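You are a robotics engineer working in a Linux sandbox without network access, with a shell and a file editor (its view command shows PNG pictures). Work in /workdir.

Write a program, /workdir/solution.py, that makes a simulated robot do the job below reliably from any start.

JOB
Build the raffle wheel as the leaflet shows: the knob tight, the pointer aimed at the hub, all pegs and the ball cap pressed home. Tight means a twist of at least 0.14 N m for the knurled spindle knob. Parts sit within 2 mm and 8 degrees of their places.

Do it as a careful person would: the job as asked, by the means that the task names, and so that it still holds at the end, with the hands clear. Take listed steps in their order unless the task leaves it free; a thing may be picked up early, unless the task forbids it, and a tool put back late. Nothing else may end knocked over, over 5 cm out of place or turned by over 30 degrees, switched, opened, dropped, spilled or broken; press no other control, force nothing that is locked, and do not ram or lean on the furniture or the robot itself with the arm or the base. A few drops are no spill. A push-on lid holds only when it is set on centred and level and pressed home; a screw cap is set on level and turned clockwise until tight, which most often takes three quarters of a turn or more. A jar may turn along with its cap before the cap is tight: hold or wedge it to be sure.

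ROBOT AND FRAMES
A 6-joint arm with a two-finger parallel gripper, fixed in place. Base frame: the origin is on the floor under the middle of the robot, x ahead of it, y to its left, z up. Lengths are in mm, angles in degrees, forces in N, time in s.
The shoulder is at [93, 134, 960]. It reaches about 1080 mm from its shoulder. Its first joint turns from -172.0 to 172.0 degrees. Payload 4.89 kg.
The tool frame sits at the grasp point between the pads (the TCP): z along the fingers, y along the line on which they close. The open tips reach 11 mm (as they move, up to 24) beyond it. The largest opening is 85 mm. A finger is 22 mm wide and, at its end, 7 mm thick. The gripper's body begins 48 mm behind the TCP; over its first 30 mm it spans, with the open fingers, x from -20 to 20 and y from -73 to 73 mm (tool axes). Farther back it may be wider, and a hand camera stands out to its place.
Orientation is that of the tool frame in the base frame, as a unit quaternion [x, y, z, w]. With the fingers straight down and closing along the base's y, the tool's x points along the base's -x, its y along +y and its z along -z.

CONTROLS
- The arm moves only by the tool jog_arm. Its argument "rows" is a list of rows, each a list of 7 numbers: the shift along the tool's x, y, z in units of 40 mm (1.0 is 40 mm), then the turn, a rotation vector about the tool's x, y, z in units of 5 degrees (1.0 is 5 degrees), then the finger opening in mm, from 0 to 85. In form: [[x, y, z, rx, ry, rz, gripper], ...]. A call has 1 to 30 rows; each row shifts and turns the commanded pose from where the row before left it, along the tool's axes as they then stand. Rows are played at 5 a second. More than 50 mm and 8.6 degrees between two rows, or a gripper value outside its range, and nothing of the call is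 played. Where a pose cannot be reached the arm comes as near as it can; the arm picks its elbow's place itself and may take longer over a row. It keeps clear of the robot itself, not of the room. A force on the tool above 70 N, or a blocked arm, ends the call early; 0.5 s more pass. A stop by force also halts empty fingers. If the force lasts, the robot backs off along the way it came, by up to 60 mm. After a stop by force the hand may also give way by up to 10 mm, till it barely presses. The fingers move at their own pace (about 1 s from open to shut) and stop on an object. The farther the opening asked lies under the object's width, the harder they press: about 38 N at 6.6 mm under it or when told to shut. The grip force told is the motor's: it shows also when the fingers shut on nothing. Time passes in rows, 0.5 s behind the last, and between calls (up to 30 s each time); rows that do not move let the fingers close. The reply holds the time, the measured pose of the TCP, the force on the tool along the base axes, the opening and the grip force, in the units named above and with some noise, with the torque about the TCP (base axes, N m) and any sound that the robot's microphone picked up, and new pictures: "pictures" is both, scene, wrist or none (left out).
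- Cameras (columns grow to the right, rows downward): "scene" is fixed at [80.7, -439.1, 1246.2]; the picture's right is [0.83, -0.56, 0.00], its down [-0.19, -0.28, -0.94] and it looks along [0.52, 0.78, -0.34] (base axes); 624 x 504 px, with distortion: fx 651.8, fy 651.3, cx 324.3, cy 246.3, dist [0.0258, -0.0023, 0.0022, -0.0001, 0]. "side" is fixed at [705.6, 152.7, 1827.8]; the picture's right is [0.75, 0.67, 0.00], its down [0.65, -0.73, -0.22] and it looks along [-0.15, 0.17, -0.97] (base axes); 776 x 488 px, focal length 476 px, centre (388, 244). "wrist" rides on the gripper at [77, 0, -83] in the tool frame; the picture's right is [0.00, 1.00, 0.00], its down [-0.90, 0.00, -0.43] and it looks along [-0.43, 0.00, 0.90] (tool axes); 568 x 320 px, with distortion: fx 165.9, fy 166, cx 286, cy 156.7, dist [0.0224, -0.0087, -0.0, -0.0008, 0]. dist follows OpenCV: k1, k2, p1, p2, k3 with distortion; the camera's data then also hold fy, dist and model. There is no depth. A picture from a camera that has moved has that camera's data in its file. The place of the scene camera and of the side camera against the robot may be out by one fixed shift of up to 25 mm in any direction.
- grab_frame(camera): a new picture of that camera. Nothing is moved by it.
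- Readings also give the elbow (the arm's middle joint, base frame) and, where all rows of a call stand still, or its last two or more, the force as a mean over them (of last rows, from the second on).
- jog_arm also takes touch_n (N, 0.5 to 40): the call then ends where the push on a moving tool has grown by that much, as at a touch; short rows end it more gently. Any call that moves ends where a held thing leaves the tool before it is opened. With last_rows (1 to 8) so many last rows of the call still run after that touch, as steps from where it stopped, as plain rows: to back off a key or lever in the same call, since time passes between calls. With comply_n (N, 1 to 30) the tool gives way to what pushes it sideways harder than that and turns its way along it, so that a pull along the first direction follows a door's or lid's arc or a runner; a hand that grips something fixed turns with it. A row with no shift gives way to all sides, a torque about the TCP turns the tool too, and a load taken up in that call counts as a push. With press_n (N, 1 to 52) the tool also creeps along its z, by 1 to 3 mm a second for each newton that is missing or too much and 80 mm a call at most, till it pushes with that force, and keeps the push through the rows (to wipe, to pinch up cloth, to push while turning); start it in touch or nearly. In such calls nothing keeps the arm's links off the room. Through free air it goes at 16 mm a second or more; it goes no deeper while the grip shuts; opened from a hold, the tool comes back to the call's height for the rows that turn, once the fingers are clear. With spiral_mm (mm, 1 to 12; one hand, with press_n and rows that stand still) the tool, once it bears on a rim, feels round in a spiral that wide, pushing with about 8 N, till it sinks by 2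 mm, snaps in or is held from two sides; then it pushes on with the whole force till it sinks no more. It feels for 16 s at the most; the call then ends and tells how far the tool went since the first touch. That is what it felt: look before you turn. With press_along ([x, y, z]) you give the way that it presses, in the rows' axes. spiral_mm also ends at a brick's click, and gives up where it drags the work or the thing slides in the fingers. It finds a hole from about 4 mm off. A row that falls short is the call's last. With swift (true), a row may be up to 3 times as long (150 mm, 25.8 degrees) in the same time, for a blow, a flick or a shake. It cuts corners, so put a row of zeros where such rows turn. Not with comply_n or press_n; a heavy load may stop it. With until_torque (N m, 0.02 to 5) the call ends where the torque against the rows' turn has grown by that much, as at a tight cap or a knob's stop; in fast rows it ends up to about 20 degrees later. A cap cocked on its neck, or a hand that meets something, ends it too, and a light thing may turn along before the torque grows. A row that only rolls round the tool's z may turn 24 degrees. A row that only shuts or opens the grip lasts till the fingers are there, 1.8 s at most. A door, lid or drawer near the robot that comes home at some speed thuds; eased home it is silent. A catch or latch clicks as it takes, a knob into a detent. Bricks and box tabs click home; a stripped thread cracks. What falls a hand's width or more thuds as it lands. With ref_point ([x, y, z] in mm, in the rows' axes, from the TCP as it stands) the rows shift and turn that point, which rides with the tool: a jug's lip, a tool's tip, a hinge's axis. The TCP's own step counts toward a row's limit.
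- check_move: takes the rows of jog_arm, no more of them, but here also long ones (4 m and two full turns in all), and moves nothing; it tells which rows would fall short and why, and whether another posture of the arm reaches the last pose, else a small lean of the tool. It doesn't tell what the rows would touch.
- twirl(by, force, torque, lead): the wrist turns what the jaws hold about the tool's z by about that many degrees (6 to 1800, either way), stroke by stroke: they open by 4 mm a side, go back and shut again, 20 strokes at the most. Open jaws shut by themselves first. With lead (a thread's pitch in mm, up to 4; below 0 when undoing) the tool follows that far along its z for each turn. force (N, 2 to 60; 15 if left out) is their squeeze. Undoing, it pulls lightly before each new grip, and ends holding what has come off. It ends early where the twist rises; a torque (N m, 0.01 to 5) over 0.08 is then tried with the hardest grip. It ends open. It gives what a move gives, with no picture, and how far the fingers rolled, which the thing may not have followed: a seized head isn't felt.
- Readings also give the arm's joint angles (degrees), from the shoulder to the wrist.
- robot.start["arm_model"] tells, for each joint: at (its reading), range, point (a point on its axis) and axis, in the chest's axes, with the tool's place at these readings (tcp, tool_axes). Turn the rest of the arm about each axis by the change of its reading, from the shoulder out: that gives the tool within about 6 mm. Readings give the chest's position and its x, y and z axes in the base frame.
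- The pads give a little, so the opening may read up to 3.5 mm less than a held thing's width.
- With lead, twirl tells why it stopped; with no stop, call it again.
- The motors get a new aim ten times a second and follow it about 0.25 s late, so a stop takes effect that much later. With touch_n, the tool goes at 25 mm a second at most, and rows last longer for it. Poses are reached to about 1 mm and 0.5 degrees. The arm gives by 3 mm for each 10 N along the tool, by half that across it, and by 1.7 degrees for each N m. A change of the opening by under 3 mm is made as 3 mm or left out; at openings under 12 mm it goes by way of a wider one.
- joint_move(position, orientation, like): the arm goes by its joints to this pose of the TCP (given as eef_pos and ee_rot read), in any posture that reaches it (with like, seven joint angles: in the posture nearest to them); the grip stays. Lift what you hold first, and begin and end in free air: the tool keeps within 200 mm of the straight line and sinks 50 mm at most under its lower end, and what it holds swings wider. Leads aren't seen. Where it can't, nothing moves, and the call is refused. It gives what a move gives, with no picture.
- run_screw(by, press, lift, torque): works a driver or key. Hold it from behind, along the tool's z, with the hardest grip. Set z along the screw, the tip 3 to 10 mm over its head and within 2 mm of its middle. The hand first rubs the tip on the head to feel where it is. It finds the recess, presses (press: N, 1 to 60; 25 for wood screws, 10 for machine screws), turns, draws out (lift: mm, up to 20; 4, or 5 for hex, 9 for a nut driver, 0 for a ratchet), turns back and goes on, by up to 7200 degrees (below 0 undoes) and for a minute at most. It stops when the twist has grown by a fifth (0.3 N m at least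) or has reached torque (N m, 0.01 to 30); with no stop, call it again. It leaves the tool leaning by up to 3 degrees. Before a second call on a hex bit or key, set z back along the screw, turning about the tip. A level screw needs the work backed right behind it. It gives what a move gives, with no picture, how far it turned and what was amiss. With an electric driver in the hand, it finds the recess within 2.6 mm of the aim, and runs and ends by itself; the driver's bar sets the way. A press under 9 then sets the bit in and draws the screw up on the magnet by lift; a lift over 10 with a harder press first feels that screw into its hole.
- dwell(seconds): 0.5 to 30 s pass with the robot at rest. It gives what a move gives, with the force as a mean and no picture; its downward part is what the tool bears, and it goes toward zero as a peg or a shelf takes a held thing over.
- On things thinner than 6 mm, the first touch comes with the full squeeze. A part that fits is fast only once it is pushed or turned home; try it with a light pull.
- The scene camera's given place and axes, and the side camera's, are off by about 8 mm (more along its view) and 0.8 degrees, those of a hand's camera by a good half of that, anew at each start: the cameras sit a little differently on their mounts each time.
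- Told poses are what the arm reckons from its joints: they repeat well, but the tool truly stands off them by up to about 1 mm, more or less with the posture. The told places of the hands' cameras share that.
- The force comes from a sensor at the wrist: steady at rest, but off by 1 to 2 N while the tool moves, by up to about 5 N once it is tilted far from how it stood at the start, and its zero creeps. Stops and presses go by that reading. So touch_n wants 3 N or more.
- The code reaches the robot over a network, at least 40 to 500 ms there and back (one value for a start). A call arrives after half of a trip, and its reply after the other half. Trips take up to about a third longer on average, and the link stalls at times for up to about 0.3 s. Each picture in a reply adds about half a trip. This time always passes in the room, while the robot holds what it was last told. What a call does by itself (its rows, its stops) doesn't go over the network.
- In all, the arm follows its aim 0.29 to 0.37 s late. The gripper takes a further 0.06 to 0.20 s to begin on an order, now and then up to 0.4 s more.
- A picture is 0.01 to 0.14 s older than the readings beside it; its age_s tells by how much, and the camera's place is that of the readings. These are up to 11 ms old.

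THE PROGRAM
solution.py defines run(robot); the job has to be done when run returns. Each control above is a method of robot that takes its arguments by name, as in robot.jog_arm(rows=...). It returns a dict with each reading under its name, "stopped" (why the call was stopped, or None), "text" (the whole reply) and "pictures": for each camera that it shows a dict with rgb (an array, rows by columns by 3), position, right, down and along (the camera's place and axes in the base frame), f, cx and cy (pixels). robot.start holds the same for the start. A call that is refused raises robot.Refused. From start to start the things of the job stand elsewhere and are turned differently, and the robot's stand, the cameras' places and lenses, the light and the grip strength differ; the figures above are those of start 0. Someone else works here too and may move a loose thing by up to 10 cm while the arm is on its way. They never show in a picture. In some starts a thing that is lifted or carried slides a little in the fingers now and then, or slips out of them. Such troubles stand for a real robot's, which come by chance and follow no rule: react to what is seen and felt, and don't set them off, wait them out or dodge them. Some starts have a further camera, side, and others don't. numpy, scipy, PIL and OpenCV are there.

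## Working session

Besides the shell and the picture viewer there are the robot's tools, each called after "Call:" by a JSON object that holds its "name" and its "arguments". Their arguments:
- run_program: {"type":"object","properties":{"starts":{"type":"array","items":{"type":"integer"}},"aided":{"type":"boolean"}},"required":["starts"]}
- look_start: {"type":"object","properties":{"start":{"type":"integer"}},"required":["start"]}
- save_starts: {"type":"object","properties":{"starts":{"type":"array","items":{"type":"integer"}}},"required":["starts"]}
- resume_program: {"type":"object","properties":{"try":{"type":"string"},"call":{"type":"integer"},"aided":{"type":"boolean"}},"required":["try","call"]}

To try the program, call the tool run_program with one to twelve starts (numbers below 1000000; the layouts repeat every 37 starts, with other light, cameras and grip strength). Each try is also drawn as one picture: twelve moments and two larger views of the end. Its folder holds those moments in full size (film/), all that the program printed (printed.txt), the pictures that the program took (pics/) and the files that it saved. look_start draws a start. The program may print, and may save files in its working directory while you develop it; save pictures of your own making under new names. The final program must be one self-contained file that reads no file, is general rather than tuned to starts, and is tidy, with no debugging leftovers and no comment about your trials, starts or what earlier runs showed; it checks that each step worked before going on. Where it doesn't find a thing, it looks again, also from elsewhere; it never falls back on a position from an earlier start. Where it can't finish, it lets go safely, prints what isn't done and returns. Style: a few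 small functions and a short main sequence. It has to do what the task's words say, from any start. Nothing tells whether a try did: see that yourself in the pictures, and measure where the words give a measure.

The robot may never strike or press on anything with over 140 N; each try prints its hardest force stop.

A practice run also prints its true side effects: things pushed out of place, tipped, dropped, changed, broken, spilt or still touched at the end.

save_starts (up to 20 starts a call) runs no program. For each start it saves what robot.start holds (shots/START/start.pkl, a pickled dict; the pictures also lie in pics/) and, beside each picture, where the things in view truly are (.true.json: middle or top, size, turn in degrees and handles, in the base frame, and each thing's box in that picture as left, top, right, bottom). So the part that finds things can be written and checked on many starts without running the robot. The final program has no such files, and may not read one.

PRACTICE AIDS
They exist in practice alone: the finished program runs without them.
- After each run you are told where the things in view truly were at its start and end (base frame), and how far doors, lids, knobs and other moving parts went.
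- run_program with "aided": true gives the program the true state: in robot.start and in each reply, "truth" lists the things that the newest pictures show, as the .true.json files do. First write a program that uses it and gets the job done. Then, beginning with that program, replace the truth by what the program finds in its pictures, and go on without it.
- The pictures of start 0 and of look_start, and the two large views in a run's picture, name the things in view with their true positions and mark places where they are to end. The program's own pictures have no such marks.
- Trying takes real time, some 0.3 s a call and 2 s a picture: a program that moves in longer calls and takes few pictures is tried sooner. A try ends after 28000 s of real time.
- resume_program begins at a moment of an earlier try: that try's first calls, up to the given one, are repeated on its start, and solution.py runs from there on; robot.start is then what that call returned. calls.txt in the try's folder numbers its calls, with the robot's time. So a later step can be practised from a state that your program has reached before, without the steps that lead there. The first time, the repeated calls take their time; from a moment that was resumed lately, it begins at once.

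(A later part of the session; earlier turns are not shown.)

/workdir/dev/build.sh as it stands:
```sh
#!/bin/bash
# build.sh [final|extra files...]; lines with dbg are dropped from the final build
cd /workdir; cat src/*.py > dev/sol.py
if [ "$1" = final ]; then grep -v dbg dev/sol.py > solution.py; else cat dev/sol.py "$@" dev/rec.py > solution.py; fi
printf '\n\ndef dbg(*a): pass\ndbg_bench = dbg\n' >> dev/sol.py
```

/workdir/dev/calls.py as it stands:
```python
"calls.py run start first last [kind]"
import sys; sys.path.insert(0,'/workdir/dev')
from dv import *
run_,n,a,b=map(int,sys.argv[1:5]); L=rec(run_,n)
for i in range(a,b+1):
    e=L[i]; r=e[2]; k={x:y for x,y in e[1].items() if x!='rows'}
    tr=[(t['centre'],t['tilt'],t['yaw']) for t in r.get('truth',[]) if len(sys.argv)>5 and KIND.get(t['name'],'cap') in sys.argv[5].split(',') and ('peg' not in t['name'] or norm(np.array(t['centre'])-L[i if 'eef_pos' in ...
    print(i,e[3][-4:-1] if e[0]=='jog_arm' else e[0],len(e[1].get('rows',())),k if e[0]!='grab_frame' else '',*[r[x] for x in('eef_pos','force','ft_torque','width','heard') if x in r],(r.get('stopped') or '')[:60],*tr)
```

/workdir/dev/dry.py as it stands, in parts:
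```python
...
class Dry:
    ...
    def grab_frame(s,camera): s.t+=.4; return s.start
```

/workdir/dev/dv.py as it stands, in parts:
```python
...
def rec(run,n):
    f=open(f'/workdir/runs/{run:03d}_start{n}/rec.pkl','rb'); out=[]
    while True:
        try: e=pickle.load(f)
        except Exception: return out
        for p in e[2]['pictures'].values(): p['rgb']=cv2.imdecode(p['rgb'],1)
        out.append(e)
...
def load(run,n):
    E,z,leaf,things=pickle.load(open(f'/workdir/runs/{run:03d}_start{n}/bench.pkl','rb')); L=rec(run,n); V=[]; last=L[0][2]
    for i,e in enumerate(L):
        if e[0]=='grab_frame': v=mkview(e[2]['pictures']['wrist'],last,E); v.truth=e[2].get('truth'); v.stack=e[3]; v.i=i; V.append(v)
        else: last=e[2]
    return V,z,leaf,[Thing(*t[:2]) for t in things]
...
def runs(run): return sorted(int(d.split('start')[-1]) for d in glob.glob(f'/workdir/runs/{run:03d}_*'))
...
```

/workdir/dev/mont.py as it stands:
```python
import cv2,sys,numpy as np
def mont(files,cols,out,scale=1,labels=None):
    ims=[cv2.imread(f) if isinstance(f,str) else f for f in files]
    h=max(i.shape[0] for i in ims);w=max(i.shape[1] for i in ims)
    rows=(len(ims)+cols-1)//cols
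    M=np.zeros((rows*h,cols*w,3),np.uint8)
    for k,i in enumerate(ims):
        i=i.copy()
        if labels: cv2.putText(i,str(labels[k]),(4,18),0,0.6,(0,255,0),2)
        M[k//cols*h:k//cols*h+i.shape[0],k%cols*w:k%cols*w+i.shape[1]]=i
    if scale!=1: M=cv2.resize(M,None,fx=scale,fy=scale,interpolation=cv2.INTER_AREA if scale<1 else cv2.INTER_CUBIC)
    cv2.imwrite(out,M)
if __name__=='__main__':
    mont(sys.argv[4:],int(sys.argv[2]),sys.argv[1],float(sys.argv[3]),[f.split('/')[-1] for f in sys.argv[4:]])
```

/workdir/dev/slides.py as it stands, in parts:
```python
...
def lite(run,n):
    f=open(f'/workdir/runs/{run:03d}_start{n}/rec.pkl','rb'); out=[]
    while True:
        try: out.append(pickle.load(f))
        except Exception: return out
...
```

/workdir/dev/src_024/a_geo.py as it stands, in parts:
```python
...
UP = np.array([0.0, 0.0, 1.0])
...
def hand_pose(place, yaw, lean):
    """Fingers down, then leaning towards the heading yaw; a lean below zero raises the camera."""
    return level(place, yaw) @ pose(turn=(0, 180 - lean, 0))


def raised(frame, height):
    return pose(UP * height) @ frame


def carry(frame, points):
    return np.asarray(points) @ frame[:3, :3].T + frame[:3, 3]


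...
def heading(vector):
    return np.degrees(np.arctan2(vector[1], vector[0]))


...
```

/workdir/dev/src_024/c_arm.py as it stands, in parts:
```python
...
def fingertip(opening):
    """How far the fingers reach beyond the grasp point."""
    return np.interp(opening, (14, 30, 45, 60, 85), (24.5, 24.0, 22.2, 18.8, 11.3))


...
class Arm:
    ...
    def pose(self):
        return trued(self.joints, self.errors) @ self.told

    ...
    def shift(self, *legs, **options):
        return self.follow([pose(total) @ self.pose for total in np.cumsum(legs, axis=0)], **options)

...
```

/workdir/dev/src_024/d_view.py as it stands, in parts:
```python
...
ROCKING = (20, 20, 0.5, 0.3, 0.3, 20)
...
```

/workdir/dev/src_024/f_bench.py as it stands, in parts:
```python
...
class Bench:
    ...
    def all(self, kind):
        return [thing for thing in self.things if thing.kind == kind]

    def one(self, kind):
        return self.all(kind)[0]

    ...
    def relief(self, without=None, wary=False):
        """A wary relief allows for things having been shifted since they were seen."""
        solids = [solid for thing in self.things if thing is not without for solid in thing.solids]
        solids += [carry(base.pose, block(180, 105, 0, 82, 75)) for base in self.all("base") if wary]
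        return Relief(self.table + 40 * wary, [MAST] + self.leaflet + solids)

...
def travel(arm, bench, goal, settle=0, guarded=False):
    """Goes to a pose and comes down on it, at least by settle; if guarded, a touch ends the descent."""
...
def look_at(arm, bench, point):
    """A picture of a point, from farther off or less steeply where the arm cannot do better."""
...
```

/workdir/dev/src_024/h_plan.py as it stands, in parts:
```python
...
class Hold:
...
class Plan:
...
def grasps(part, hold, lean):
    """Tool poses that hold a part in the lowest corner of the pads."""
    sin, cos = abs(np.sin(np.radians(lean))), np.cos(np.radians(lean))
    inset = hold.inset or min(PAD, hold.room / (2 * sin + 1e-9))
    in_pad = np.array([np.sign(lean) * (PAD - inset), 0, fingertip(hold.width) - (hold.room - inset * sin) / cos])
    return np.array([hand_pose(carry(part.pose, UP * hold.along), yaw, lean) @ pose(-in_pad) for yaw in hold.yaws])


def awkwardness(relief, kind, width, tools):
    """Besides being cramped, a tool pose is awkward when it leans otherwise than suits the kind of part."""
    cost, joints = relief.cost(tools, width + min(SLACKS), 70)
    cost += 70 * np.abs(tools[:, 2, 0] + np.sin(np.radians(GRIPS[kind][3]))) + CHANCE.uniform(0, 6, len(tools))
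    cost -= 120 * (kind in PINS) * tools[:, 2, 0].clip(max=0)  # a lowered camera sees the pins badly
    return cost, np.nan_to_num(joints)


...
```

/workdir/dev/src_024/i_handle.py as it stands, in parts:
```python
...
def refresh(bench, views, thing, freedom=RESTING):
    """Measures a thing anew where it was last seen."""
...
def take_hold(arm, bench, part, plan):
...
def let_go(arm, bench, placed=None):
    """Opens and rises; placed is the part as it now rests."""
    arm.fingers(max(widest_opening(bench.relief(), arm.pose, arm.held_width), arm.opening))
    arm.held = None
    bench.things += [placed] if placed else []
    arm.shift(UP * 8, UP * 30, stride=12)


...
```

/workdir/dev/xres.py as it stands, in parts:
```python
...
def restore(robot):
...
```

```bash
cd /workdir && cat dev/at.py && python dev/calls.py 024 234 440 490 2>&1 | cut -c1-220 | tail -55
```

```text
"at.py RUN start:call[:kind[:zoom]] ... : pictures with the believed outlines"
import sys; sys.path.insert(0,'/workdir/dev')
from dv import *
ims=[]; C={}
for a in sys.argv[2:]:
    w=a.split(':'); n,i=int(w[0]),int(w[1]); R=C.setdefault(n,None) or Run(int(sys.argv[1]),n); C[n]=R
    while R.L[i][0]!='grab_frame': i-=1
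    v=R.view(i); b=R.bench(i); arm=R.arm(i); T=[t for t in b.things if len(w)>2 and w[2] in(t.kind,'all')]
    if len(w)>2 and w[2]=='held': T=[Thing(arm.held.kind,arm.pose@arm.held.pose)]
    if len(w)>3:
        T=[min(T,key=lambda t:norm((t.middle-arm.pose[:3,3])[:2]))]; im=show(v,T if w[3]!='n' else [],box=(lambda c:[*(c-(71,40)),*(c+(71,40))])(v.project(T[0].middle)),k=4,mask=w[3]!='n')
    else: im=show(v,T,k=1,mask=bool(T))
    cv2.putText(im,f'{n}:{i}',(4,14),0,.5,(0,255,255)); ims.append(im)
mont(ims,3,'/tmp/a.png',1)
440 ['pick_up', 'take_hold', 'fingers'] 1 {} [660.2, 437.7, 773.5] [-0.8, -0.9, -0.7] [0.16, 0.14, -0.05] 11.6 
441 ['pick_up', 'shift', 'follow'] 4 {'touch_n': 18} [659.6, 438.2, 789.5] [-0.6, -0.4, -2.2] [0.16, 0.16, -0.05] 11.6 
442 grab_frame 0  
443 ['line_up', 'travel', 'follow'] 19 {} [386.3, 475.6, 883.9] [0.2, -0.6, 0.3] [0.14, -0.05, 0.1] 11.6 
444 grab_frame 0  
445 ['line_up', 'travel', 'follow'] 2 {} [345.7, 436.7, 860.5] [0.2, -0.6, 0.8] [0.18, 0.0, 0.03] 11.6 
446 ['line_up', 'travel', 'follow'] 5 {'touch_n': 10} [346.0, 437.2, 842.2] [0.1, -0.9, 0.7] [0.21, -0.01, 0.1] 11.6 
447 grab_frame 0  
448 ['feel_home', 'glide', 'follow'] 2 {} [345.7, 437.0, 839.0] [0.4, -0.6, 0.8] [0.16, 0.04, 0.05] 11.6 
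449 ['feel_home', 'glide', 'follow'] 1 {} [346.3, 436.5, 837.4] [-0.2, -0.2, 0.6] [0.12, -0.05, 0.09] 11.6 
450 ['feel_home', 'glide', 'follow'] 1 {} [346.1, 436.6, 835.4] [0.3, -0.5, 0.2] [0.09, 0.0, 0.06] 11.6 
451 ['press', 'shift', 'follow'] 1 {} [346.3, 436.4, 833.5] [-0.1, -0.8, 0.6] [0.14, -0.05, 0.12] 11.6 
452 ['press', 'shift', 'follow'] 1 {} [346.2, 436.4, 831.4] [0.1, -0.9, 0.4] [0.17, -0.01, 0.1] 11.6 
453 ['press', 'shift', 'follow'] 1 {} [346.1, 436.4, 829.5] [0.2, -0.7, 0.9] [0.1, -0.05, 0.07] 11.6 
454 ['press', 'shift', 'follow'] 1 {} [346.3, 436.9, 827.5] [0.8, -0.1, 2.4] [0.1, -0.01, 0.05] 11.6 
455 ['press', 'shift', 'follow'] 1 {} [346.2, 436.9, 826.4] [0.2, -0.6, 4.7] [0.08, -0.05, 0.06] 11.6 
456 ['press', 'shift', 'follow'] 1 {} [346.2, 437.0, 825.9] [0.2, -0.9, 5.8] [0.04, -0.06, 0.07] 11.6 
457 ['press', 'shift', 'follow'] 1 {} [346.8, 436.6, 825.1] [-0.1, -0.6, 8.1] [0.0, -0.06, 0.04] 11.6 
458 ['press', 'shift', 'follow'] 1 {} [346.8, 436.8, 824.8] [0.0, -1.0, 9.6] [-0.07, -0.08, 0.02] 11.6 
459 ['press', 'shift', 'follow'] 1 {} [346.7, 437.1, 823.4] [-0.5, -1.9, 12.4] [-0.06, -0.09, 0.04] 11.6 
460 ['press', 'shift', 'follow'] 1 {} [346.4, 437.7, 822.3] [-0.8, -2.0, 16.6] [-0.12, -0.11, 0.03] 11.6 
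461 ['press', 'shift', 'follow'] 1 {} [346.1, 437.7, 820.1] [0.1, -1.0, 17.2] [-0.16, -0.21, 0.07] 11.6 
462 ['build_in', 'let_go', 'fingers'] 1 {} [345.9, 437.8, 820.6] [0.1, -0.6, 0.3] [0.13, -0.07, 0.07] 24.4 
463 ['let_go', 'shift', 'follow'] 4 {} [346.6, 435.9, 852.4] [0.2, -0.4, 0.0] [0.05, -0.06, 0.05] 24.4 
464 ['press_home', 'travel', 'follow'] 12 {} [355.2, 421.4, 859.5] [-0.8, -0.3, -0.3] [0.04, -0.14, 0.04] 0.0 
465 ['press_home', 'travel', 'follow'] 3 {'touch_n': 10} [355.9, 420.8, 852.4] [-0.5, -0.2, 0.0] [0.0, -0.1, 0.04] 0.0 
466 ['press', 'shift', 'follow'] 1 {} [356.0, 420.6, 850.4] [-0.7, -0.3, 0.3] [0.03, -0.09, 0.05] 0.0 
467 ['press', 'shift', 'follow'] 1 {} [355.8, 420.6, 848.2] [-0.7, -0.1, 0.1] [0.02, -0.13, 0.06] 0.0 
468 ['press', 'shift', 'follow'] 1 {} [355.9, 420.5, 846.2] [-0.2, -0.3, 0.1] [0.04, -0.04, 0.03] 0.0 
469 ['press', 'shift', 'follow'] 1 {} [356.0, 420.7, 843.9] [-0.9, -0.3, 0.7] [0.03, -0.14, 0.03] 0.0 
470 ['press', 'shift', 'follow'] 1 {} [356.1, 420.8, 842.9] [-0.8, -0.4, 3.0] [0.03, -0.17, 0.04] 0.0 
471 ['press', 'shift', 'follow'] 1 {} [355.8, 420.4, 842.6] [-0.8, -1.0, 6.7] [0.03, -0.13, 0.04] 0.0 
472 ['press', 'shift', 'follow'] 1 {} [356.4, 420.7, 842.6] [-1.1, -1.2, 7.5] [0.03, -0.11, 0.04] 0.0 
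473 ['press', 'shift', 'follow'] 1 {} [356.1, 420.4, 842.3] [-1.1, -1.2, 9.4] [0.0, -0.08, 0.04] 0.0 
474 ['press', 'shift', 'follow'] 1 {} [356.8, 420.4, 841.6] [-1.6, -2.2, 15.2] [-0.06, -0.07, 0.03] 0.0 
475 ['press', 'shift', 'follow'] 1 {} [356.5, 420.8, 840.6] [-1.7, -2.0, 17.3] [-0.02, -0.12, 0.04] 0.0 
476 ['press', 'shift', 'follow'] 1 {} [357.0, 420.8, 840.1] [-2.1, -1.9, 23.3] [-0.04, -0.01, 0.03] 0.0 
477 ['press', 'shift', 'follow'] 1 {} [356.6, 421.2, 839.9] [-4.3, -3.5, 30.1] [-0.09, 0.04, 0.03] 0.0 
478 ['press', 'shift', 'follow'] 1 {} [356.7, 421.0, 839.7] [-5.4, -4.0, 34.1] [-0.11, 0.04, 0.05] 0.0 
479 ['press', 'shift', 'follow'] 1 {} [356.9, 420.9, 839.3] [-6.1, -4.9, 39.5] [-0.09, 0.09, 0.06] 0.0 
480 ['press', 'shift', 'follow'] 1 {} [356.9, 420.7, 839.0] [-7.4, -6.1, 46.8] [-0.11, 0.12, 0.06] 0.0 
481 ['press', 'shift', 'follow'] 1 {} [356.6, 420.9, 838.8] [-7.8, -7.0, 52.8] [-0.13, 0.18, 0.02] 0.0 
482 ['press', 'shift', 'follow'] 1 {} [356.8, 420.7, 838.8] [-8.6, -7.1, 54.9] [-0.14, 0.16, 0.06] 0.0 
483 ['press', 'shift', 'follow'] 1 {} [356.8, 420.5, 838.8] [-9.0, -7.6, 57.3] [-0.12, 0.18, 0.06] 0.0 
484 ['press', 'shift', 'follow'] 1 {} [356.4, 420.8, 838.7] [-8.6, -8.7, 60.0] [-0.18, 0.16, 0.01] 0.0 
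485 ['press_home', 'shift', 'follow'] 5 {} [355.7, 420.1, 853.9] [-0.6, -0.3, -0.2] [0.04, -0.1, 0.01] 0.0 
486 ['free_hand', 'let_go', 'fingers'] 1 {} [355.5, 420.2, 854.4] [-0.4, -0.3, -0.3] [0.04, -0.06, 0.0] 24.0 
487 ['let_go', 'shift', 'follow'] 4 {} [355.5, 420.1, 892.7] [-0.5, 0.1, -0.1] [-0.01, -0.1, -0.01] 24.0 
488 ['overview', 'travel', 'follow'] 17 {} [-72.0, 561.2, 1058.5] [-0.3, 0.4, 0.0] [-0.05, -0.08, -0.01] 24.0 
489 grab_frame 0  
490 ['overview', 'travel', 'follow'] 4 {} [76.2, 575.5, 1059.7] [-0.5, 0.2, 0.1] [-0.03, -0.12, 0.0] 24.0 
```

```bash
cd /workdir && sed -n 1,60p dev/dv.py && python dev/at.py 024 234:437:peg:n 234:447 234:1622:peg:n 234:1624:peg:n 234:1634 234:1664 && echo ok
```

```text
import sys,pickle,glob,json; sys.path.insert(0,'/workdir/dev')
from sol import *
import sol
from mont import mont
np.set_printoptions(suppress=True,linewidth=200,precision=2)
MOUNT=pose((76.9,0,-83.03),(-20,-20,88.37))
class Fake:
    def __init__(s,start):
        T=pose(start['eef_pos'],Rotation.from_quat(start['ee_rot']).as_rotvec(degrees=True))@MOUNT
        s.start={**start,'pictures':{**start.get('pictures',{}),'wrist':dict(rgb=np.zeros((9,9,3)),f=1,cx=0,cy=0,position=T[:3,3],right=T[:3,0],down=T[:3,1],along=T[:3,2])}}
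class Real:
    def __init__(s,start): s.start=start
def mkview(pic,reply,errors=np.zeros(10)):
    a=Arm(Fake(reply)); a.errors=np.array(errors,float); v=View(pic,a); v.tool=a.pose; return v
def start(n): return pickle.load(open(f'/workdir/shots/{n}/start.pkl','rb'))
def truth(n):
    out={}
    for f in glob.glob(f'/workdir/shots/{n%37}/pics/*.true.json'):
        for t in json.load(open(f))['things']: out[(t['name'],tuple(t['centre']))]=t
    return list(out.values())
def rec(run,n):
    f=open(f'/workdir/runs/{run:03d}_start{n}/rec.pkl','rb'); out=[]
    while True:
        try: e=pickle.load(f)
        except Exception: return out
        for p in e[2]['pictures'].values(): p['rgb']=cv2.imdecode(p['rgb'],1)
        out.append(e)
def startno(run): return int(glob.glob(f'/workdir/runs/{run:03d}_*')[0].split('start')[-1])
def show(v,things=(),box=None,k=2,mask=True,pad=12):
    pts=[v.project(outline(v,t)[0]) for t in things]
    if isinstance(box,str):
        uv=np.vstack(pts); c=(uv.min(0)+uv.max(0))/2; r=(uv.max(0)-uv.min(0)).max()/2+pad; box=[*(c-r),*(c+r)]; k=k/(2*r)
    if box is None: box=[0,0,*v.rgb.shape[1::-1]]
    im=v.rgb[...,::-1].copy()
    if mask: im[...,0]+=(1-v.clear)*60
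    M=np.array([[k,0,-box[0]*k],[0,k,-box[1]*k]],float)
    im=cv2.warpAffine(im,M,(int(round((box[2]-box[0])*k)),int(round((box[3]-box[1])*k))),flags=cv2.INTER_CUBIC).clip(0,255).astype(np.uint8)
    for t,uv in zip(things,pts):
        uv=(uv-box[:2])*k
        for p in uv.clip(-9,9999): cv2.circle(im,tuple(np.round(p).astype(int).tolist()),1 if k>3 else 0,(255,255,0),-1)
        if len(uv): cv2.putText(im,f'{t.kind[:3]}{t.score*100:.0f}',tuple(uv.max(0).clip(-99,9999).astype(int).tolist()),0,.4,(255,0,0),1)
    return im
S11=(3,8,11,12,15,18,20,21,24,30,33,36)
def views11(n):
    E,z=pickle.load(open('/workdir/dev/cal11.pkl','rb'))[n]; L=rec(11,n); V=[]
    for i,e in enumerate(L):
        if e[0]=='grab_frame': V.append(mkview(e[2]['pictures']['wrist'],L[i-1][2],E)); V[-1].truth=e[2]['truth']
    return V,z+.5
KIND={'raffle wheel base':'base','brass thrust collar':'collar','number wheel':'wheel','blue fibre washer':'washer','green pillar':'pillar','brass pointer':'pointer','knurled spindle knob':'knob','wheel peg':'peg'}
def true_thing(t,dz=0):
    k=KIND.get(t['name'],'cap'); c=np.array(t['centre'],float); T=level([*c[:2],t['foot_top_z'][0]+dz],t['yaw'])
    if k=='base': T=T@pose((-25,0,0))
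    if k=='pointer': T=T@pose((11.5,0,0))
    if k=='peg' and t['tilt']>45: T=T@pose((16.5,0,6),(0,-90,0))
    return Thing(k,T)
def load(run,n):
    E,z,leaf,things=pickle.load(open(f'/workdir/runs/{run:03d}_start{n}/bench.pkl','rb')); L=rec(run,n); V=[]; last=L[0][2]
    for i,e in enumerate(L):
        if e[0]=='grab_frame': v=mkview(e[2]['pictures']['wrist'],last,E); v.truth=e[2].get('truth'); v.stack=e[3]; v.i=i; V.append(v)
        else: last=e[2]
ok
```

```bash
cd /workdir && for r in runs/024_start2* runs/023_start2*; do grep -B7 "press 48.*snap" $r/dbg.txt | grep -E "press|--" | awk -v r=$r '{ if ($1=="--") {printf "\n"} else printf "%s/%s/%s ", $4,$5,$6 } END {if (NR) printf "  %s\n", r}'; done
```

```text
8/3.51/1.2 8/1.82/1.1 8/0.92/3.8 8/0.72/6.4 8/0.52/8.4 48/0.12/4.3 48/-0.68/8.0 48/-4.37/6.6 
8/3.91/1.1 8/2.22/1.5 8/1.92/4.9 8/1.72/7.4 8/1.62/10.2 48/0.82/3.8 48/-0.28/8.4 48/-3.77/6.0 
8/2.83/0.3 8/1.33/2.6 8/1.04/4.5 8/0.84/7.4 8/0.64/9.2 48/-0.06/5.1 48/-0.86/8.3 48/-4.66/3.3   runs/024_start203
8/0.59/7.6 8/0.59/7.8 8/0.29/11.1 48/-0.11/5.8 48/-1.01/9.8 48/-1.31/14.0 48/-2.01/11.9 48/-4.9/18.3   runs/024_start208
8/7.6/-0.1 8/4.8/0.1 8/2.7/0.5 8/0.8/0.9 8/-0.9/0.9 8/-1.2/3.7 48/-1.6/3.5 48/-3.6/5.9   runs/024_start225
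8/4.0/0.9 8/2.2/2.0 8/1.7/4.3 8/1.4/6.7 8/1.2/9.8 48/0.69/3.7 48/-0.31/6.5 48/-4.11/3.7 
8/0.79/1.1 8/0.59/5.2 8/0.48/7.9 8/0.38/10.7 48/-0.52/4.1 48/-1.32/8.2 48/-1.72/13.4 48/-4.93/11.9 
8/4.96/0.2 8/3.16/0.7 8/2.56/3.5 8/2.25/6.7 8/1.95/8.8 48/1.15/4.4 48/0.35/8.5 48/-3.66/6.0   runs/024_start229
8/5.72/-0.2 8/2.92/0.3 8/2.03/3.6 8/1.73/7.2 8/1.53/7.6 8/1.23/10.7 48/0.33/4.2 48/-3.47/0.9 
8/5.2/0.2 8/3.2/-0.3 8/1.2/0.4 8/0.31/3.9 8/0.01/7.0 8/-0.29/9.5 48/-1.29/3.2 48/-5.09/-1.7   runs/024_start230
8/3.42/0.8 8/1.62/0.7 8/1.02/3.7 8/0.52/6.1 8/0.32/8.3 48/0.12/4.7 48/-0.68/8.1 48/-5.08/7.0   runs/024_start233
8/3.43/0.0 8/1.73/0.8 8/0.53/4.3 8/0.33/7.0 8/0.53/9.5 48/0.03/3.6 48/-1.07/6.8 48/-4.87/3.6   runs/024_start234
8/5.88/0.0 8/3.78/0.8 8/1.88/0.7 8/1.58/4.6 8/1.48/7.1 8/1.18/9.0 48/0.08/4.0 48/-3.82/0.5   runs/024_start252
8/3.64/-0.4 8/0.94/0.6 8/-0.46/0.9 8/-0.95/6.2 8/-0.95/7.9 8/-1.15/10.2 48/-1.85/5.1 48/-3.55/6.3 
8/3.58/0.6 8/1.68/1.1 8/0.98/4.4 8/0.69/7.5 8/0.59/8.6 48/-0.31/5.7 48/-1.01/9.6 48/-5.0/5.3 
8/5.67/0.0 8/2.98/0.6 8/1.08/1.2 8/-0.62/0.3 8/-1.21/2.8 48/-1.61/5.0 48/-3.41/6.8 48/-4.91/9.8   runs/023_start203
8/4.96/0.0 8/2.96/0.5 8/1.66/1.9 8/1.36/6.2 8/1.26/6.9 8/0.66/9.1 48/-0.24/2.8 48/-3.94/1.2   runs/023_start208
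8/3.63/1.2 8/1.63/2.3 8/1.33/4.6 8/1.13/7.0 8/1.33/8.4 48/0.93/4.6 48/0.13/7.4 48/-4.17/4.0   runs/023_start210
```

View /tmp/a.png

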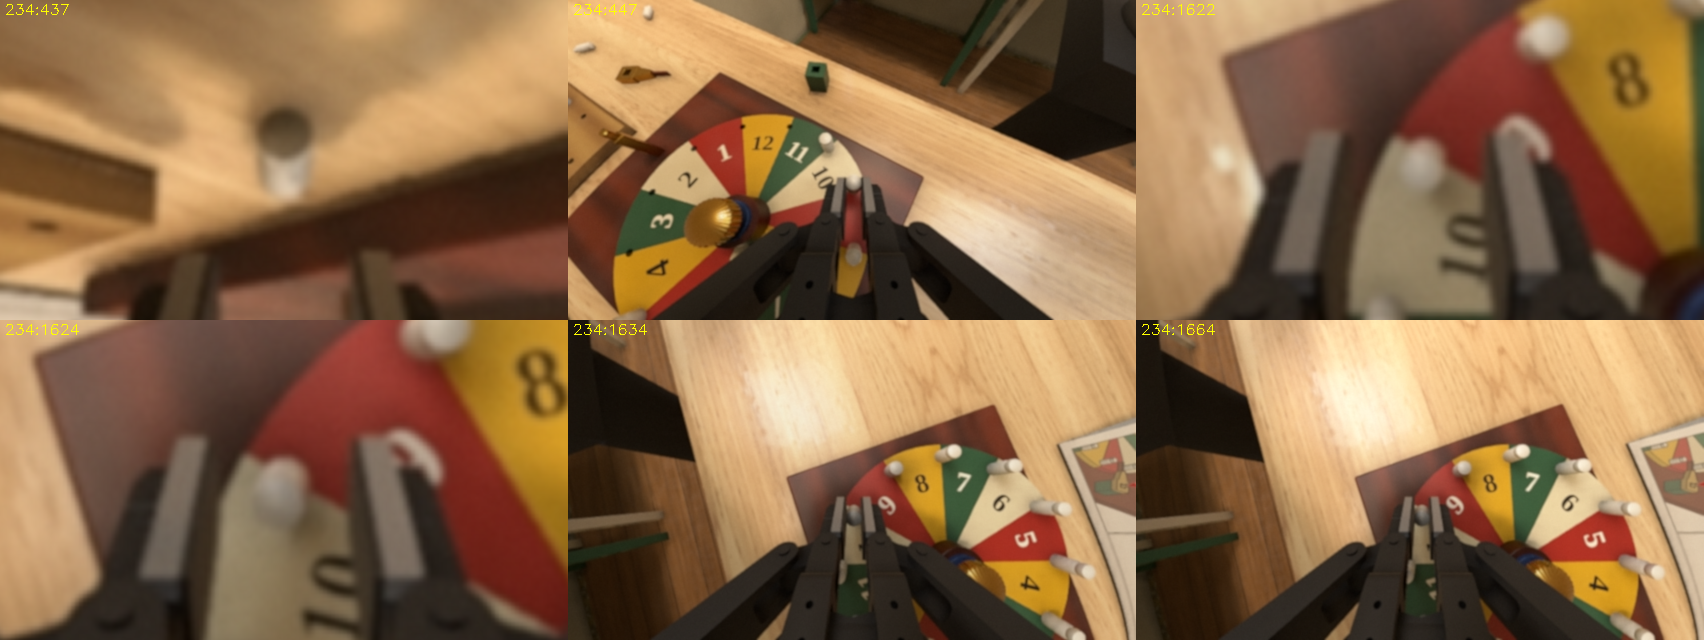

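```bash
cd /workdir && cat dev/slides.py | head -20; cat > /tmp/t.py <<'EOF'
import sys,pickle,numpy as np
f=open('/workdir/runs/024_start234/rec.pkl','rb'); i=0; last=None
while True:
    try: e=pickle.load(f)
    except Exception: break
    T=e[2].get('truth')
    if T and e[0]=='grab_frame':
        s=[(t['name'][-4:],[round(c,1) for c in t['centre']],round(t['yaw']),round(t.get('tilt',0))) for t in T if (t['name']=='wheel peg' and np.hypot(t['centre'][0]-354,t['centre'][1]-415)<30) or t['name'] in('raffle wheel base','number wheel')]
        if s!=last and (430<i<520 or i>1600 or 0): print(i,s)
        last=s
    i+=1
EOF
python /tmp/t.py | head -60
```

```text
"slides.py RUN... : true motion of the held part in the tool frame during free moves"
import sys; sys.path.insert(0,'/workdir/dev')
from dv import *
import dv
def lite(run,n):
    f=open(f'/workdir/runs/{run:03d}_start{n}/rec.pkl','rb'); out=[]
    while True:
        try: out.append(pickle.load(f))
        except Exception: return out
if __name__=='__main__':
  for run in map(int,sys.argv[1:]):
    for n in runs(run):
        L=lite(run,n); S={}; f=open(f'/workdir/runs/{run:03d}_start{n}/state.pkl','rb')
        while True:
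            try: e=pickle.load(f); S[e[0]]=e[3]
            except Exception: break
        last=None; picks=0
        for i,e in enumerate(L):
            if 'eef_pos' not in e[2]: continue
            h=S.get(i); r=e[2]; picks+='take_hold' in e[3] and 'fingers' in e[3]
447 [('base', [450.0, 490.0, 790.0], 0, 0), ('heel', [425.0, 489.0, 797.0], -30, 0), (' peg', [355.0, 421.0, 821.0], 136, 1)]
489 [('base', [450.0, 490.0, 790.0], 0, 0), ('heel', [425.0, 490.0, 797.0], -33, 0), (' peg', [353.0, 423.0, 805.0], 136, 5)]
1629 [('base', [446.0, 483.0, 790.0], 1, 0), ('heel', [421.0, 483.0, 797.0], -33, 0), (' peg', [349.0, 415.0, 822.0], 136, 3)]
1631 [('base', [446.0, 483.0, 790.0], 1, 0), ('heel', [421.0, 483.0, 797.0], -33, 0)]
1634 [('base', [446.0, 483.0, 790.0], 1, 0), ('heel', [421.0, 483.0, 797.0], -33, 0), (' peg', [349.0, 416.0, 820.0], 135, 4)]
1644 [('base', [446.0, 483.0, 790.0], 1, 0), ('heel', [422.0, 483.0, 797.0], -33, 0), (' peg', [351.0, 417.0, 817.0], 135, 4)]
1646 [('base', [446.0, 483.0, 790.0], 1, 0), ('heel', [422.0, 483.0, 797.0], -33, 0)]
1649 [('base', [446.0, 483.0, 790.0], 1, 0), ('heel', [422.0, 483.0, 797.0], -33, 0), (' peg', [349.0, 417.0, 819.0], 135, 4)]
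1659 [('base', [446.0, 483.0, 790.0], 1, 0), ('heel', [422.0, 483.0, 797.0], -33, 0), (' peg', [350.0, 417.0, 816.0], 135, 4)]
1661 [('base', [446.0, 483.0, 790.0], 1, 0), ('heel', [422.0, 483.0, 797.0], -33, 0)]
1664 [('base', [446.0, 483.0, 790.0], 1, 0), ('heel', [422.0, 483.0, 797.0], -33, 0), (' peg', [350.0, 417.0, 820.0], 136, 4)]
1708 [('base', [446.0, 483.0, 790.0], 1, 0), ('heel', [422.0, 483.0, 797.0], -29, 0), (' peg', [354.0, 413.0, 805.0], 142, 6)]
```

```bash
cd /workdir && cat dev/xres.py && cat src/c_arm.py && sed -n 1,60p src/b_kit.py
```

```text
"xres.py run start call experiment.py : solution.py = program + restore(robot) with the state after that call + experiment"
import sys,os; sys.path.insert(0,'/workdir/dev')
from dv import *
run_,n,call=map(int,sys.argv[1:4]); R=Run(run_,n)
leaf=pickle.load(open(f'/workdir/runs/{run_:03d}_start{n}/bench.pkl','rb'))[2]
op=[e for e in R.L[:call+1] if e[0]=='jog_arm'][-1][1]['rows'][-1][6]
open('/tmp/restore.py','w').write(f'''

def restore(robot):
    import pickle
    (E, z, h, T), leaf, mount = pickle.loads({pickle.dumps((R.S[call+1],leaf,R.mount))!r})
    robot.start = robot.jog_arm(rows=[[0, 0, 0, 0, 0, 0, {op}]], pictures='both')
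    arm, bench = Arm(robot), Bench(); arm.mount = mount
    arm.errors, arm.opening, arm.held = E, {op}, h and Thing(*h)
    arm.held_width = arm.reply['width']
    bench.table, bench.leaflet, bench.things = z, leaf, [Thing(*t[:3]) for t in T]
    for t, u in zip(bench.things, T): t.on = None if u[3] is None else bench.things[u[3]]
    return arm, bench

''')
os.system(f'/workdir/dev/build.sh /tmp/restore.py {sys.argv[4]}')
# ---------------------------------------------------------------- the arm

SHOULDER = np.array([60.0, 0.0, 960.0])  # on the first joint's axis
UPPER_ARM, FOREARM, SIDESTEP, WRIST, HAND = 425.0, 392.0, 134.0, 100.0, 242.1
JOINT_RANGE = np.array([[-106, -10, 10, -60, 20, -174], [102, 108, 160, 268, 160, 174]])
PAD = 11  # half a finger's width
CAMERA = np.array([77, 0, -83])  # in the tool frame


def forward(joints):
    q1, q2, q3, q4, q5, q6 = np.radians(joints)
    out, side = np.array([np.cos(q1), np.sin(q1), 0]), np.array([-np.sin(q1), np.cos(q1), 0])
    upper, fore, link = (np.sin(a) * out + np.cos(a) * UP for a in (q2, q2 + q3, q2 + q3 - q4 + np.pi / 2))
    z = np.sin(q5) * np.cross(side, link) + np.cos(q5) * side
    x = np.sin(q6) * np.cross(link, z) - np.cos(q6) * link
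    place = SHOULDER + UPPER_ARM * upper + FOREARM * fore + SIDESTEP * side + WRIST * link + HAND * z
    return np.vstack([np.column_stack([x, np.cross(z, x), z, place]), (0, 0, 0, 1)])


def postures(tools):
    """For an array of tool poses: the joint angles (nan where out of reach) and points along wrist and forearm."""
    x, z = tools[:, :3, 0], tools[:, :3, 2]
    wrist = tools[:, :3, 3] - HAND * z - SHOULDER
    with np.errstate(invalid="ignore"):
        q1 = np.arctan2(wrist[:, 1], wrist[:, 0]) - np.arcsin(SIDESTEP / norm(wrist[:, :2], axis=1))
        out = np.column_stack([np.cos(q1), np.sin(q1), 0 * q1])
        side = np.cross(UP, out)
        pitch = np.arctan2(-(z * out).sum(1), -z[:, 2])
        link = np.cos(pitch)[:, None] * out - np.sin(pitch)[:, None] * UP
        end = wrist - WRIST * link - SIDESTEP * side
        q3 = np.arccos(((end ** 2).sum(1) - UPPER_ARM ** 2 - FOREARM ** 2) / (2 * UPPER_ARM * FOREARM))
    q2 = np.arctan2((end * out).sum(1), end[:, 2]) - np.arctan2(FOREARM * np.sin(q3), UPPER_ARM + FOREARM * np.cos(q3))
    q6 = np.arctan2((x * np.cross(link, z)).sum(1), -(x * link).sum(1))
    joints = np.degrees(np.column_stack([q1, q2, q3, q2 + q3 - pitch, np.arccos((z * side).sum(1)), q6]))
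    within = ((joints > JOINT_RANGE[0]) & (joints < JOINT_RANGE[1])).all(1) & ((wrist * out).sum(1) > 120)
    joints[~within] = np.nan
    elbow = UPPER_ARM * (np.sin(q2)[:, None] * out + np.cos(q2)[:, None] * UP)
    links = [wrist + 60 * z, wrist - 20 * z, wrist - WRIST * link, end + 60 * side, end, 0.7 * end + 0.3 * elbow]
    return joints, np.nan_to_num(np.stack(links, 1)) + SHOULDER


def fingertip(opening):
    """How far the fingers reach beyond the grasp point."""
    return np.interp(opening, (14, 30, 45, 60, 85), (24.5, 24.0, 22.2, 18.8, 11.3))


def hand_boxes(opening):
    """Fingers, body and camera as (x, y, z) ranges in the tool frame."""
    gap, tip = opening / 2, fingertip(opening)
    finger = [((-PAD, PAD), (gap, gap + 7.5), (tip - 38, tip)),
              ((-7.5, 7.5), (gap + 2, gap + 12), (tip - 10, tip - 5)),
              ((-7.5, 7.5), (gap + 2, gap + 15), (tip - 19, tip - 10)),
              ((-14, 14), (gap + 2, gap + 15), (tip - 45, tip - 19)),
              ((-20, 20), (gap + 2, gap + 30), (tip - 62, tip - 42)),
              ((-20, 20), (4 + gap / 2, 62 + gap / 4), (-78, tip - 62))]
    mirrored = [(x, (-y[1], -y[0]), z) for x, y, z in finger]
    body = [((-40, 40), (-42, 42), (-150, -72)),
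            ((-60, -35), (-30, 30), (-120, -70)),
            ((40, 101), (-19, 19), (-113, -75))]
    return finger + mirrored + body


def trued(joints, errors):
    """The small motion that takes a told pose to the real one, given the zero errors of four joints."""
    return forward(joints + np.r_[0, errors[6:], 0]) @ inv(forward(joints))


class Arm:
    def __init__(self, robot):
        self.robot, self.reply = robot, robot.start
        self.mount = inv(self.told) @ View(robot.start["pictures"]["wrist"]).pose  # the camera in the tool frame
        self.errors = np.zeros(10)  # of the camera's mount (shift, turn) and of four joints' zeros
        self.opening, self.heard = 85.0, ""
        self.held = None  # a Thing, with its pose in the tool frame
        self.held_width, self.taken_from = 0.0, None
        self.offsets = {}  # for each kind and lean: how far off their aim the parts went home

    @property
    def joints(self):
        return np.delete(self.reply["joint angles"], 2)

    @property
    def told(self):
        return pose(self.reply["eef_pos"], Rotation.from_quat(self.reply["ee_rot"]).as_rotvec(degrees=True))

    @property
    def pose(self):
        return trued(self.joints, self.errors) @ self.told

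    def play(self, steps, **options):
        """Plays steps (shift and turn in the tool's axes); tells whether they all ran."""
        rows = [[*(np.asarray(step) / (40, 40, 40, 5, 5, 5)).tolist(), float(self.opening)] for step in steps]
        for first in range(0, len(rows), 30):
            self.reply = self.robot.jog_arm(rows=rows[first:first + 30], **options)
            self.heard += str(self.reply.get("heard", ""))
            if self.reply["stopped"] or "out of reach" in self.reply["text"]:
                return False
        return True

    def follow(self, path, stride=45.0, **options):
        steps, here = [], self.pose
        for goal in path:
            count = int(max(norm(goal[:3, 3] - here[:3, 3]) / stride, norm(turn_between(here, goal)) / 8.4)) + 1
            shift, turn = (goal[:3, 3] - here[:3, 3]) / count, turn_between(here, goal) / count
            for _ in range(count):
                steps.append(np.r_[shift @ here[:3, :3], turn])
                here = here @ pose(steps[-1][:3], turn)
        return self.play(steps, **options)

    def shift(self, *legs, **options):
        return self.follow([pose(total) @ self.pose for total in np.cumsum(legs, axis=0)], **options)

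    def glide(self, *goals, **options):
        """Shifts the load's foot or the fingertips through poses; the wrist would stick on a slight turn."""
        tip = self.held.pose[:3, 3] if self.held else UP * fingertip(self.opening)
        return self.follow([pose(carry(goal, tip) - carry(self.pose, tip)) @ self.pose for goal in goals], **options)

    def fingers(self, opening):
        self.opening = opening
        self.play([np.zeros(6)])

    def look(self):
        picture = self.robot.grab_frame(camera="wrist")["pictures"]["wrist"]
        return View(picture, self)


# ---------------------------------------------------------------- the kit

# A thing's frame lies at its foot, on its bore, with z up as it is built in. The base's x runs from spindle to post.
BASE_TOP, DISC_TOP, POST_X, SHANK = 20.4, 11.5, 150, 9
WHEEL_HOLES = np.array([carry(level(yaw=15 + 30 * k), (98, 0, DISC_TOP)) for k in range(12)])
RACK_HOLES = np.array([(x, y, 15) for x in (-69, -23, 23, 69) for y in (-46, 0, 46)], float)
ORDER = ["collar", "wheel", "washer", "knob"] + 12 * ["peg"] + ["pillar", "pointer", "cap"]
SEATS = {"collar": (0, 0, 20.4), "wheel": (0, 0, 30.4), "washer": (0, 0, 62.4), "knob": (0, 0, 68),
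         "pillar": (POST_X, 0, 20.4), "pointer": (POST_X, 0, 50.4), "cap": (POST_X, 0, 60.4)}
PINS = {kind: "post" if x else "spindle" for kind, (x, _, _) in SEATS.items()}
SAG = {"peg": 4, "cap": 0}  # the parts that snap in, and how far their seat gives way under the push
SYMMETRY = {"pointer": 360, "pillar": 90, "wheel": 30}  # the other parts are round
TILTS = {  # at which a small part can come to rest, the usual one first; the least mistakable parts lead
    "collar": (0, 90), "pointer": (0,), "pillar": (0, 90), "knob": (0, 47, 90, 180),
    "washer": (0,), "cap": (0, 84, 180), "peg": (90,),
}
GRIPS = {  # how high on its axis a part is held, how far below that the fingers reach, its width, and the best lean
    "collar": (7, 6, 32, 0), "wheel": (24, 10, 40, 0), "washer": (4, 3, 30, 0), "knob": (11.5, 7, 30, 0),
    "peg": (28, 14, 12, -35), "pillar": (21, 12, 26, -5), "pointer": (7, 6, 26, 0), "cap": (14, 8, 18, -20),
}

SOLIDS = {  # convex pieces
    "base": [block(155, 125, 0, BASE_TOP, 25), lathe((5, 20), (5, 67)), lathe((4, 67), (4, 79), (3, 80)),
             block(4.8, 4.8, 20, 60, POST_X), lathe((3.6, 60), (3.6, 68)) + (POST_X, 0, 0)],
    "rack": [block(88, 65, 0, 15)],
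    "collar": [lathe((16, 0), (16, 10))],
    "wheel": [lathe((110, 0), (110, DISC_TOP)), lathe((20, DISC_TOP), (20, 32))],
    "washer": [lathe((15, 0), (15, 5))],
    "knob": [lathe((9, 0), (9, 6.5)), lathe((15, 6.5), (15, 16.5), (8, 19.2), (1, 20))],
    "peg": [lathe((2.2, 0), (3, 1), (3, SHANK)), lathe((6, SHANK), (6, 24), (5.6, 31.5), (4.3, 33))],
    "pillar": [block(13, 13, 0, 30)],
    "pointer": [block(13, 13, 0, 10), np.vstack([block(0, 9.5, 0, 10, -13), block(0, 3.5, 0, 10, -36)]),
                block(11.5, 1.2, 0, 10, -47.5)],
    "cap": [lathe((7.5, 0), (7.5, 9)),
            lathe(*[(9 * np.cos(a), 14 + 9 * np.sin(a)) for a in np.linspace(-0.6, 1.5, 9)])],
    "fingers": [np.array([(i * x, side * y, z) for i in (1, -1) for y in (43.3, 49.4)  # wide open, in the tool frame
                          for x, z in ((9.3, 11), (11.4, 0), (11.4, -26))]) for side in (1, -1)],
    "spindle": [lathe((5, 66.5), (4.5, 68)), lathe((3.5, 68), (3.5, 80))],  # its bright top only
    "post": [block(4.8, 4.8, 59, 59.5, POST_X), lathe((3.6, 59.5), (3.6, 69)) + (POST_X, 0, 0)],
}
MARKS = {  # lines on upper faces
    "base": [],
    "rack": [circle(3.6, z, x, y) for x, y, z in RACK_HOLES],
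    "collar": [circle(6, 10)],
    "wheel": [circle(2.75, z, x, y) for x, y, z in WHEEL_HOLES]
             + [hole * [(0.35, 0.35, 1), (0.94, 0.94, 1)] for hole in WHEEL_HOLES],
    "washer": [circle(5.4, 5)],
    "pillar": [square(5.5, 5.5, 30)],
    "pointer": [square(5.5, 5.5, 10)],
    "spindle": [circle(3.3, 80)],
    "post": [circle(3.5, 69, POST_X)],
}
UNDERSIDES = {"knob": [circle(9, 0), circle(4, 0)], "cap": [circle(3.8, 0)], "pillar": [square(5.5, 5.5, 0)]}


@dataclass(eq=False)
class Thing:
    kind: str
    pose: np.ndarray
    score: float = 0.0
```

```bash
cd /workdir && cat > dev/x25.py <<'EOF'

def tell(arm, tag):
    T = arm.robot.grab_frame(camera="scene")["truth"]
    print(tag, [(t['centre'], t['yaw'], t.get('tilt'), t['foot_top_z']) for t in T if t['name'] == 'wheel peg' and np.hypot(t['centre'][0] - 354, t['centre'][1] - 420) < 25 or t['name'] == 'number wheel'], arm.reply['force'], arm.heard)


def run(robot):
    arm, bench = restore(robot)
    wheel = bench.one("wheel")
    peg = [p for p in bench.all("peg") if p.on is None and p.foot > 775][0]
    peg.on = wheel
    tell(arm, "start")
    refresh(bench, [look_at(arm, bench, wheel.middle)], wheel, ROCKING)
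    peg.on = None
    home = peg.pose
    peg.pose = raised(peg.pose, 4.5)
    out = heading(peg.middle - wheel.middle)
    hold = Hold(0, 28, 14, 12, np.array([out, out + 180]))
    tools = np.vstack([grasps(peg, hold, lean) for lean in (-30, -15, 0)])
    cost = awkwardness(bench.relief(without=peg), "peg", 12, tools)[0]
    print(cost)
    plan = Plan(0, inv(peg.pose) @ tools[cost.argmin()], 12)
    take_hold(arm, bench, peg, plan)
    tell(arm, "gripped")
    for k in range(14):
        arm.shift(-UP * 1.5)
        tell(arm, "%.1f" % arm.pose[2, 3])
        if "snap" in arm.heard or arm.reply["force"][2] > 35:
            break
    let_go(arm, bench)
    tell(arm, "end")
EOF
python dev/xres.py 24 234 487 dev/x25.py && echo ok
```

```text
ok
```

Call:
{"name": "resume_program", "arguments": {"try": "024_start234", "call": 487, "aided": true}}

```text
start 234: the program ran to its end; ended at 1075 s after 43 calls; force stops 0; side effects: none; picture: runs/025_start234/film.png
truly, at the start (base frame, mm): raffle wheel base middle [450.0, 490.0, 790.0], turned 0.0 degrees; brass thrust collar middle [696.0, 315.0, 755.0], turned -49.0 degrees; number wheel middle [86.0, 451.0, 766.0], turned 4.0 degrees; blue fibre washer middle [878.0, 427.0, 752.0], turned -122.0 degrees; green pillar middle [481.0, 302.0, 765.0], turned 23.0 degrees; brass pointer middle [731.0, 425.0, 755.0], turned 32.0 degrees; knurled spindle knob middle [841.0, 319.0, 760.0], turned -108.0 degrees; wheel peg middle [648.0, 452.0, 756.0], turned 119.0 degrees; wheel peg middle [653.0, 392.0, 756.0], turned 19.0 degrees; wheel peg middle [763.0, 509.0, 772.0], turned 0.0 degrees; wheel peg middle [790.0, 427.0, 756.0], turned -180.0 degrees; wheel peg middle [631.0, 518.0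, 756.0], turned -101.0 degrees; wheel peg middle [717.0, 555.0, 772.0], turned 0.0 degrees; wheel peg middle [763.0, 555.0, 772.0], turned 0.0 degrees; wheel peg middle [902.0, 510.0, 756.0], turned 170.0 degrees; wheel peg middle [633.0, 586.0, 756.0], turned 162.0 degrees
truly, at the end (base frame, mm): raffle wheel base middle [450.0, 490.0, 790.0], turned 0.0 degrees; brass thrust collar middle [425.0, 490.0, 776.0], turned -5.0 degrees; number wheel middle [425.0, 490.0, 797.0], turned -32.0 degrees; blue fibre washer middle [425.0, 490.0, 815.0], turned -156.0 degrees; green pillar middle [481.0, 302.0, 765.0], turned 23.0 degrees; brass pointer middle [731.0, 425.0, 755.0], turned 32.0 degrees; knurled spindle knob middle [425.0, 490.0, 829.0], turned -49.0 degrees; wheel peg middle [330.0, 468.0, 801.0], turned 164.0 degrees; wheel peg middle [397.0, 396.0, 801.0], turned -67.0 degrees; wheel peg middle [763.0, 509.0, 772.0], turned 0.0 degrees; wheel peg middle [453.0, 584.0, 801.0], turned 176.0 degrees; wheel peg middle [871.0, 434.0, 756.0], turned 137.0 degrees; wheel peg middle [717.0, 555.0, 772.0], turned 0.0 degrees; wheel peg middle [763.0, 555.0, 772.0], turned 0.0 degrees; wheel peg middle [358.0, 561.0, 801.0], turned 163.0 degrees; wheel peg middle [355.0, 424.0, 805.0], turned 145.0 degrees
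start [([425.0, 490.0, 797.0], -33.0, 0, [781.0, 813.0]), ([353.0, 423.0, 805.0], 136.0, 5, [788.0, 822.0])] [-0.7, -0.1, -0.1] 
[  inf  6.77   inf 22.13   inf 45.63]
gripped [([425.0, 490.0, 797.0], -32.0, 0, [781.0, 813.0]), ([354.0, 423.0, 806.0], 137.0, 0, [789.0, 822.0])] [0.1, -2.5, 0.7] 
829.7 [([425.0, 490.0, 797.0], -32.0, 1, [780.0, 815.0]), ([354.0, 423.0, 805.0], 137.0, 0, [788.0, 821.0])] [-0.2, -2.7, 1.0] 
828.6 [([425.0, 490.0, 797.0], -32.0, 2, [778.0, 817.0]), ([354.0, 423.0, 803.0], 137.0, 0, [787.0, 820.0])] [-0.2, -3.2, 2.9] 
828.4 [([425.0, 490.0, 797.0], -32.0, 2, [777.0, 818.0]), ([354.0, 423.0, 803.0], 137.0, 0, [787.0, 820.0])] [-0.5, -3.5, 6.2] 
828.2 [([425.0, 490.0, 797.0], -32.0, 2, [777.0, 818.0]), ([354.0, 423.0, 803.0], 137.0, 0, [787.0, 820.0])] [-1.1, -3.6, 9.3] 
827.3 [([425.0, 490.0, 797.0], -32.0, 2, [777.0, 818.0]), ([354.0, 423.0, 802.0], 137.0, 1, [786.0, 819.0])] [-1.7, -3.8, 13.1] 
827.1 [([425.0, 490.0, 797.0], -32.0, 2, [777.0, 818.0]), ([354.0, 423.0, 802.0], 138.0, 1, [786.0, 819.0])] [-0.7, -2.8, 14.6] 
825.6 [([425.0, 490.0, 797.0], -32.0, 2, [777.0, 818.0]), ([354.0, 423.0, 802.0], 141.0, 4, [785.0, 819.0])] [-0.7, -2.6, 16.5] 
825.3 [([425.0, 490.0, 797.0], -32.0, 2, [776.0, 819.0]), ([354.0, 424.0, 801.0], 142.0, 4, [784.0, 818.0])] [-0.8, -3.4, 19.2] 
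825.1 [([425.0, 490.0, 797.0], -32.0, 2, [776.0, 819.0]), ([354.0, 424.0, 801.0], 142.0, 4, [784.0, 818.0])] [-0.3, -2.2, 22.5] 
824.2 [([425.0, 490.0, 797.0], -32.0, 2, [776.0, 819.0]), ([354.0, 424.0, 801.0], 143.0, 4, [784.0, 818.0])] [-0.6, -2.5, 23.5] 
823.2 [([425.0, 490.0, 797.0], -32.0, 2, [776.0, 819.0]), ([354.0, 424.0, 801.0], 143.0, 4, [784.0, 818.0])] [-0.6, -2.7, 25.4] 
822.2 [([425.0, 490.0, 797.0], -32.0, 2, [776.0, 819.0]), ([354.0, 424.0, 801.0], 144.0, 4, [784.0, 818.0])] [-0.8, -2.9, 27.4] 
821.1 [([425.0, 490.0, 797.0], -32.0, 2, [776.0, 819.0]), ([354.0, 424.0, 801.0], 144.0, 4, [784.0, 818.0])] [-0.6, -3.0, 28.0] 
820.0 [([425.0, 490.0, 797.0], -32.0, 2, [776.0, 819.0]), ([354.0, 423.0, 801.0], 145.0, 4, [784.0, 818.0])] [-0.6, -2.9, 28.1] 
end [([425.0, 490.0, 797.0], -32.0, 0, [781.0, 813.0]), ([355.0, 424.0, 805.0], 145.0, 6, [788.0, 822.0])] [0.1, -2.5, -0.1] 
cpu 2
```

```bash
cd /workdir && cat > dev/snaps.py <<'EOF'
"snaps.py RUN [starts]: the force before and after each snap"
import sys; sys.path.insert(0,'/workdir/dev')
from slides import *
run=int(sys.argv[1])
for n in (list(map(int,sys.argv[2:])) or runs(run)):
    L=lite(run,n); out=[]
    for i,e in enumerate(L):
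        if 'snap' in str(e[2].get('heard','')):
            out.append(f"{'P' if 'press_home' in e[3] else ''}{L[i-1][2].get('force',[0,0,0])[2]:.0f}")
    print(n,' '.join(out))
EOF
python dev/snaps.py 24; python dev/snaps.py 23
```

```text
202 12 4 11 5 16 9 9 6 8 8 6 16 21
203 12 9 P16 P19 12 P18 10 9 10 20 18 15 15
208 10 15 14 13 13 10 16 7 9 16 P24 14 10
225 P7 14 12 11 12 11 12 7 12 13 11 11 23
229 15 P16 9 P25 10 11 13 8 9 11 13 P18 14
230 10 P15 6 14 6 10 11 14 13 9 13 P13 17
231 15 11 9 14 18 8 12 9 8 12 12 9 25
232 9 9 4 11 13 7 10 14 8 6 11 8 23
233 13 7 15 16 16 7 P16 14 17 15 12 15 17
234 7 11 13 8 7 P17 8 14 13 10 10
236 11 16 5 11 10 14 21 19 10 13 12 7 12
252 P12 4 13 14 12 13 12 15 12 7 11 8 21
202 8 6 10 6 14 15 6 8 7 8 7 11 21
203 12 P16 9 P18 P10 14 12 10 15 12 20
204 14 16 16 10 10 13 8 9 11 14 11 8 20
205 5 12 9 26 14 11 12 12 6 13 11 10 13
206 16 16 15 10 10 8 18 19 12 20 14 12 17
207 10 6 6 13 15 8 13 14 16 10 9 10 14
208 7 16 14 13 P13 14 11 17 9 17 10
209 13 13 18 12 9 16 9 15 15 10 16 10 18
210 P16 8 13 8 14 12 10 10 8 13 16 11 15
211 20 15 18 15 11 14 12 12 9 9 12 16 8
212 12 10 10 15 17 14 18 10 10 12 13 7 23
213 13 15 15 17 4 8 16 6 10 10 10 15 13
```

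```bash
cd /workdir && python - <<'EOF'
s=open('dev/x25.py').read()
a=s.index("    for k in range(14):")
s=s[:a]+'''    let_go(arm, bench)
    tell(arm, "open")
    top = carry(peg.pose, UP * 33)
    arm.opening, tool = 0, hand_pose(top, heading(arm.pose[:, 1]) - 90, 0) @ pose(-UP * fingertip(0))
    travel(arm, bench, raised(tool, 3), settle=6, guarded=True)
    for k in range(20):
        arm.shift(-UP * 1.5)
        tell(arm, "%.1f" % arm.pose[2, 3])
        if "snap" in arm.heard or arm.reply["force"][2] > 50:
            break
    arm.shift(UP * 40)
    tell(arm, "end")
'''
s=s.replace("print(tag, [(t['centre'], t['yaw'], t.get('tilt'), t['foot_top_z'])","print(tag, [(*map(int,t['centre']), int(t['yaw']), t.get('tilt'))")
open('dev/x25b.py','w').write(s)
EOF
python dev/xres.py 24 234 487 dev/x25b.py && echo ok
```

```text
ok
```

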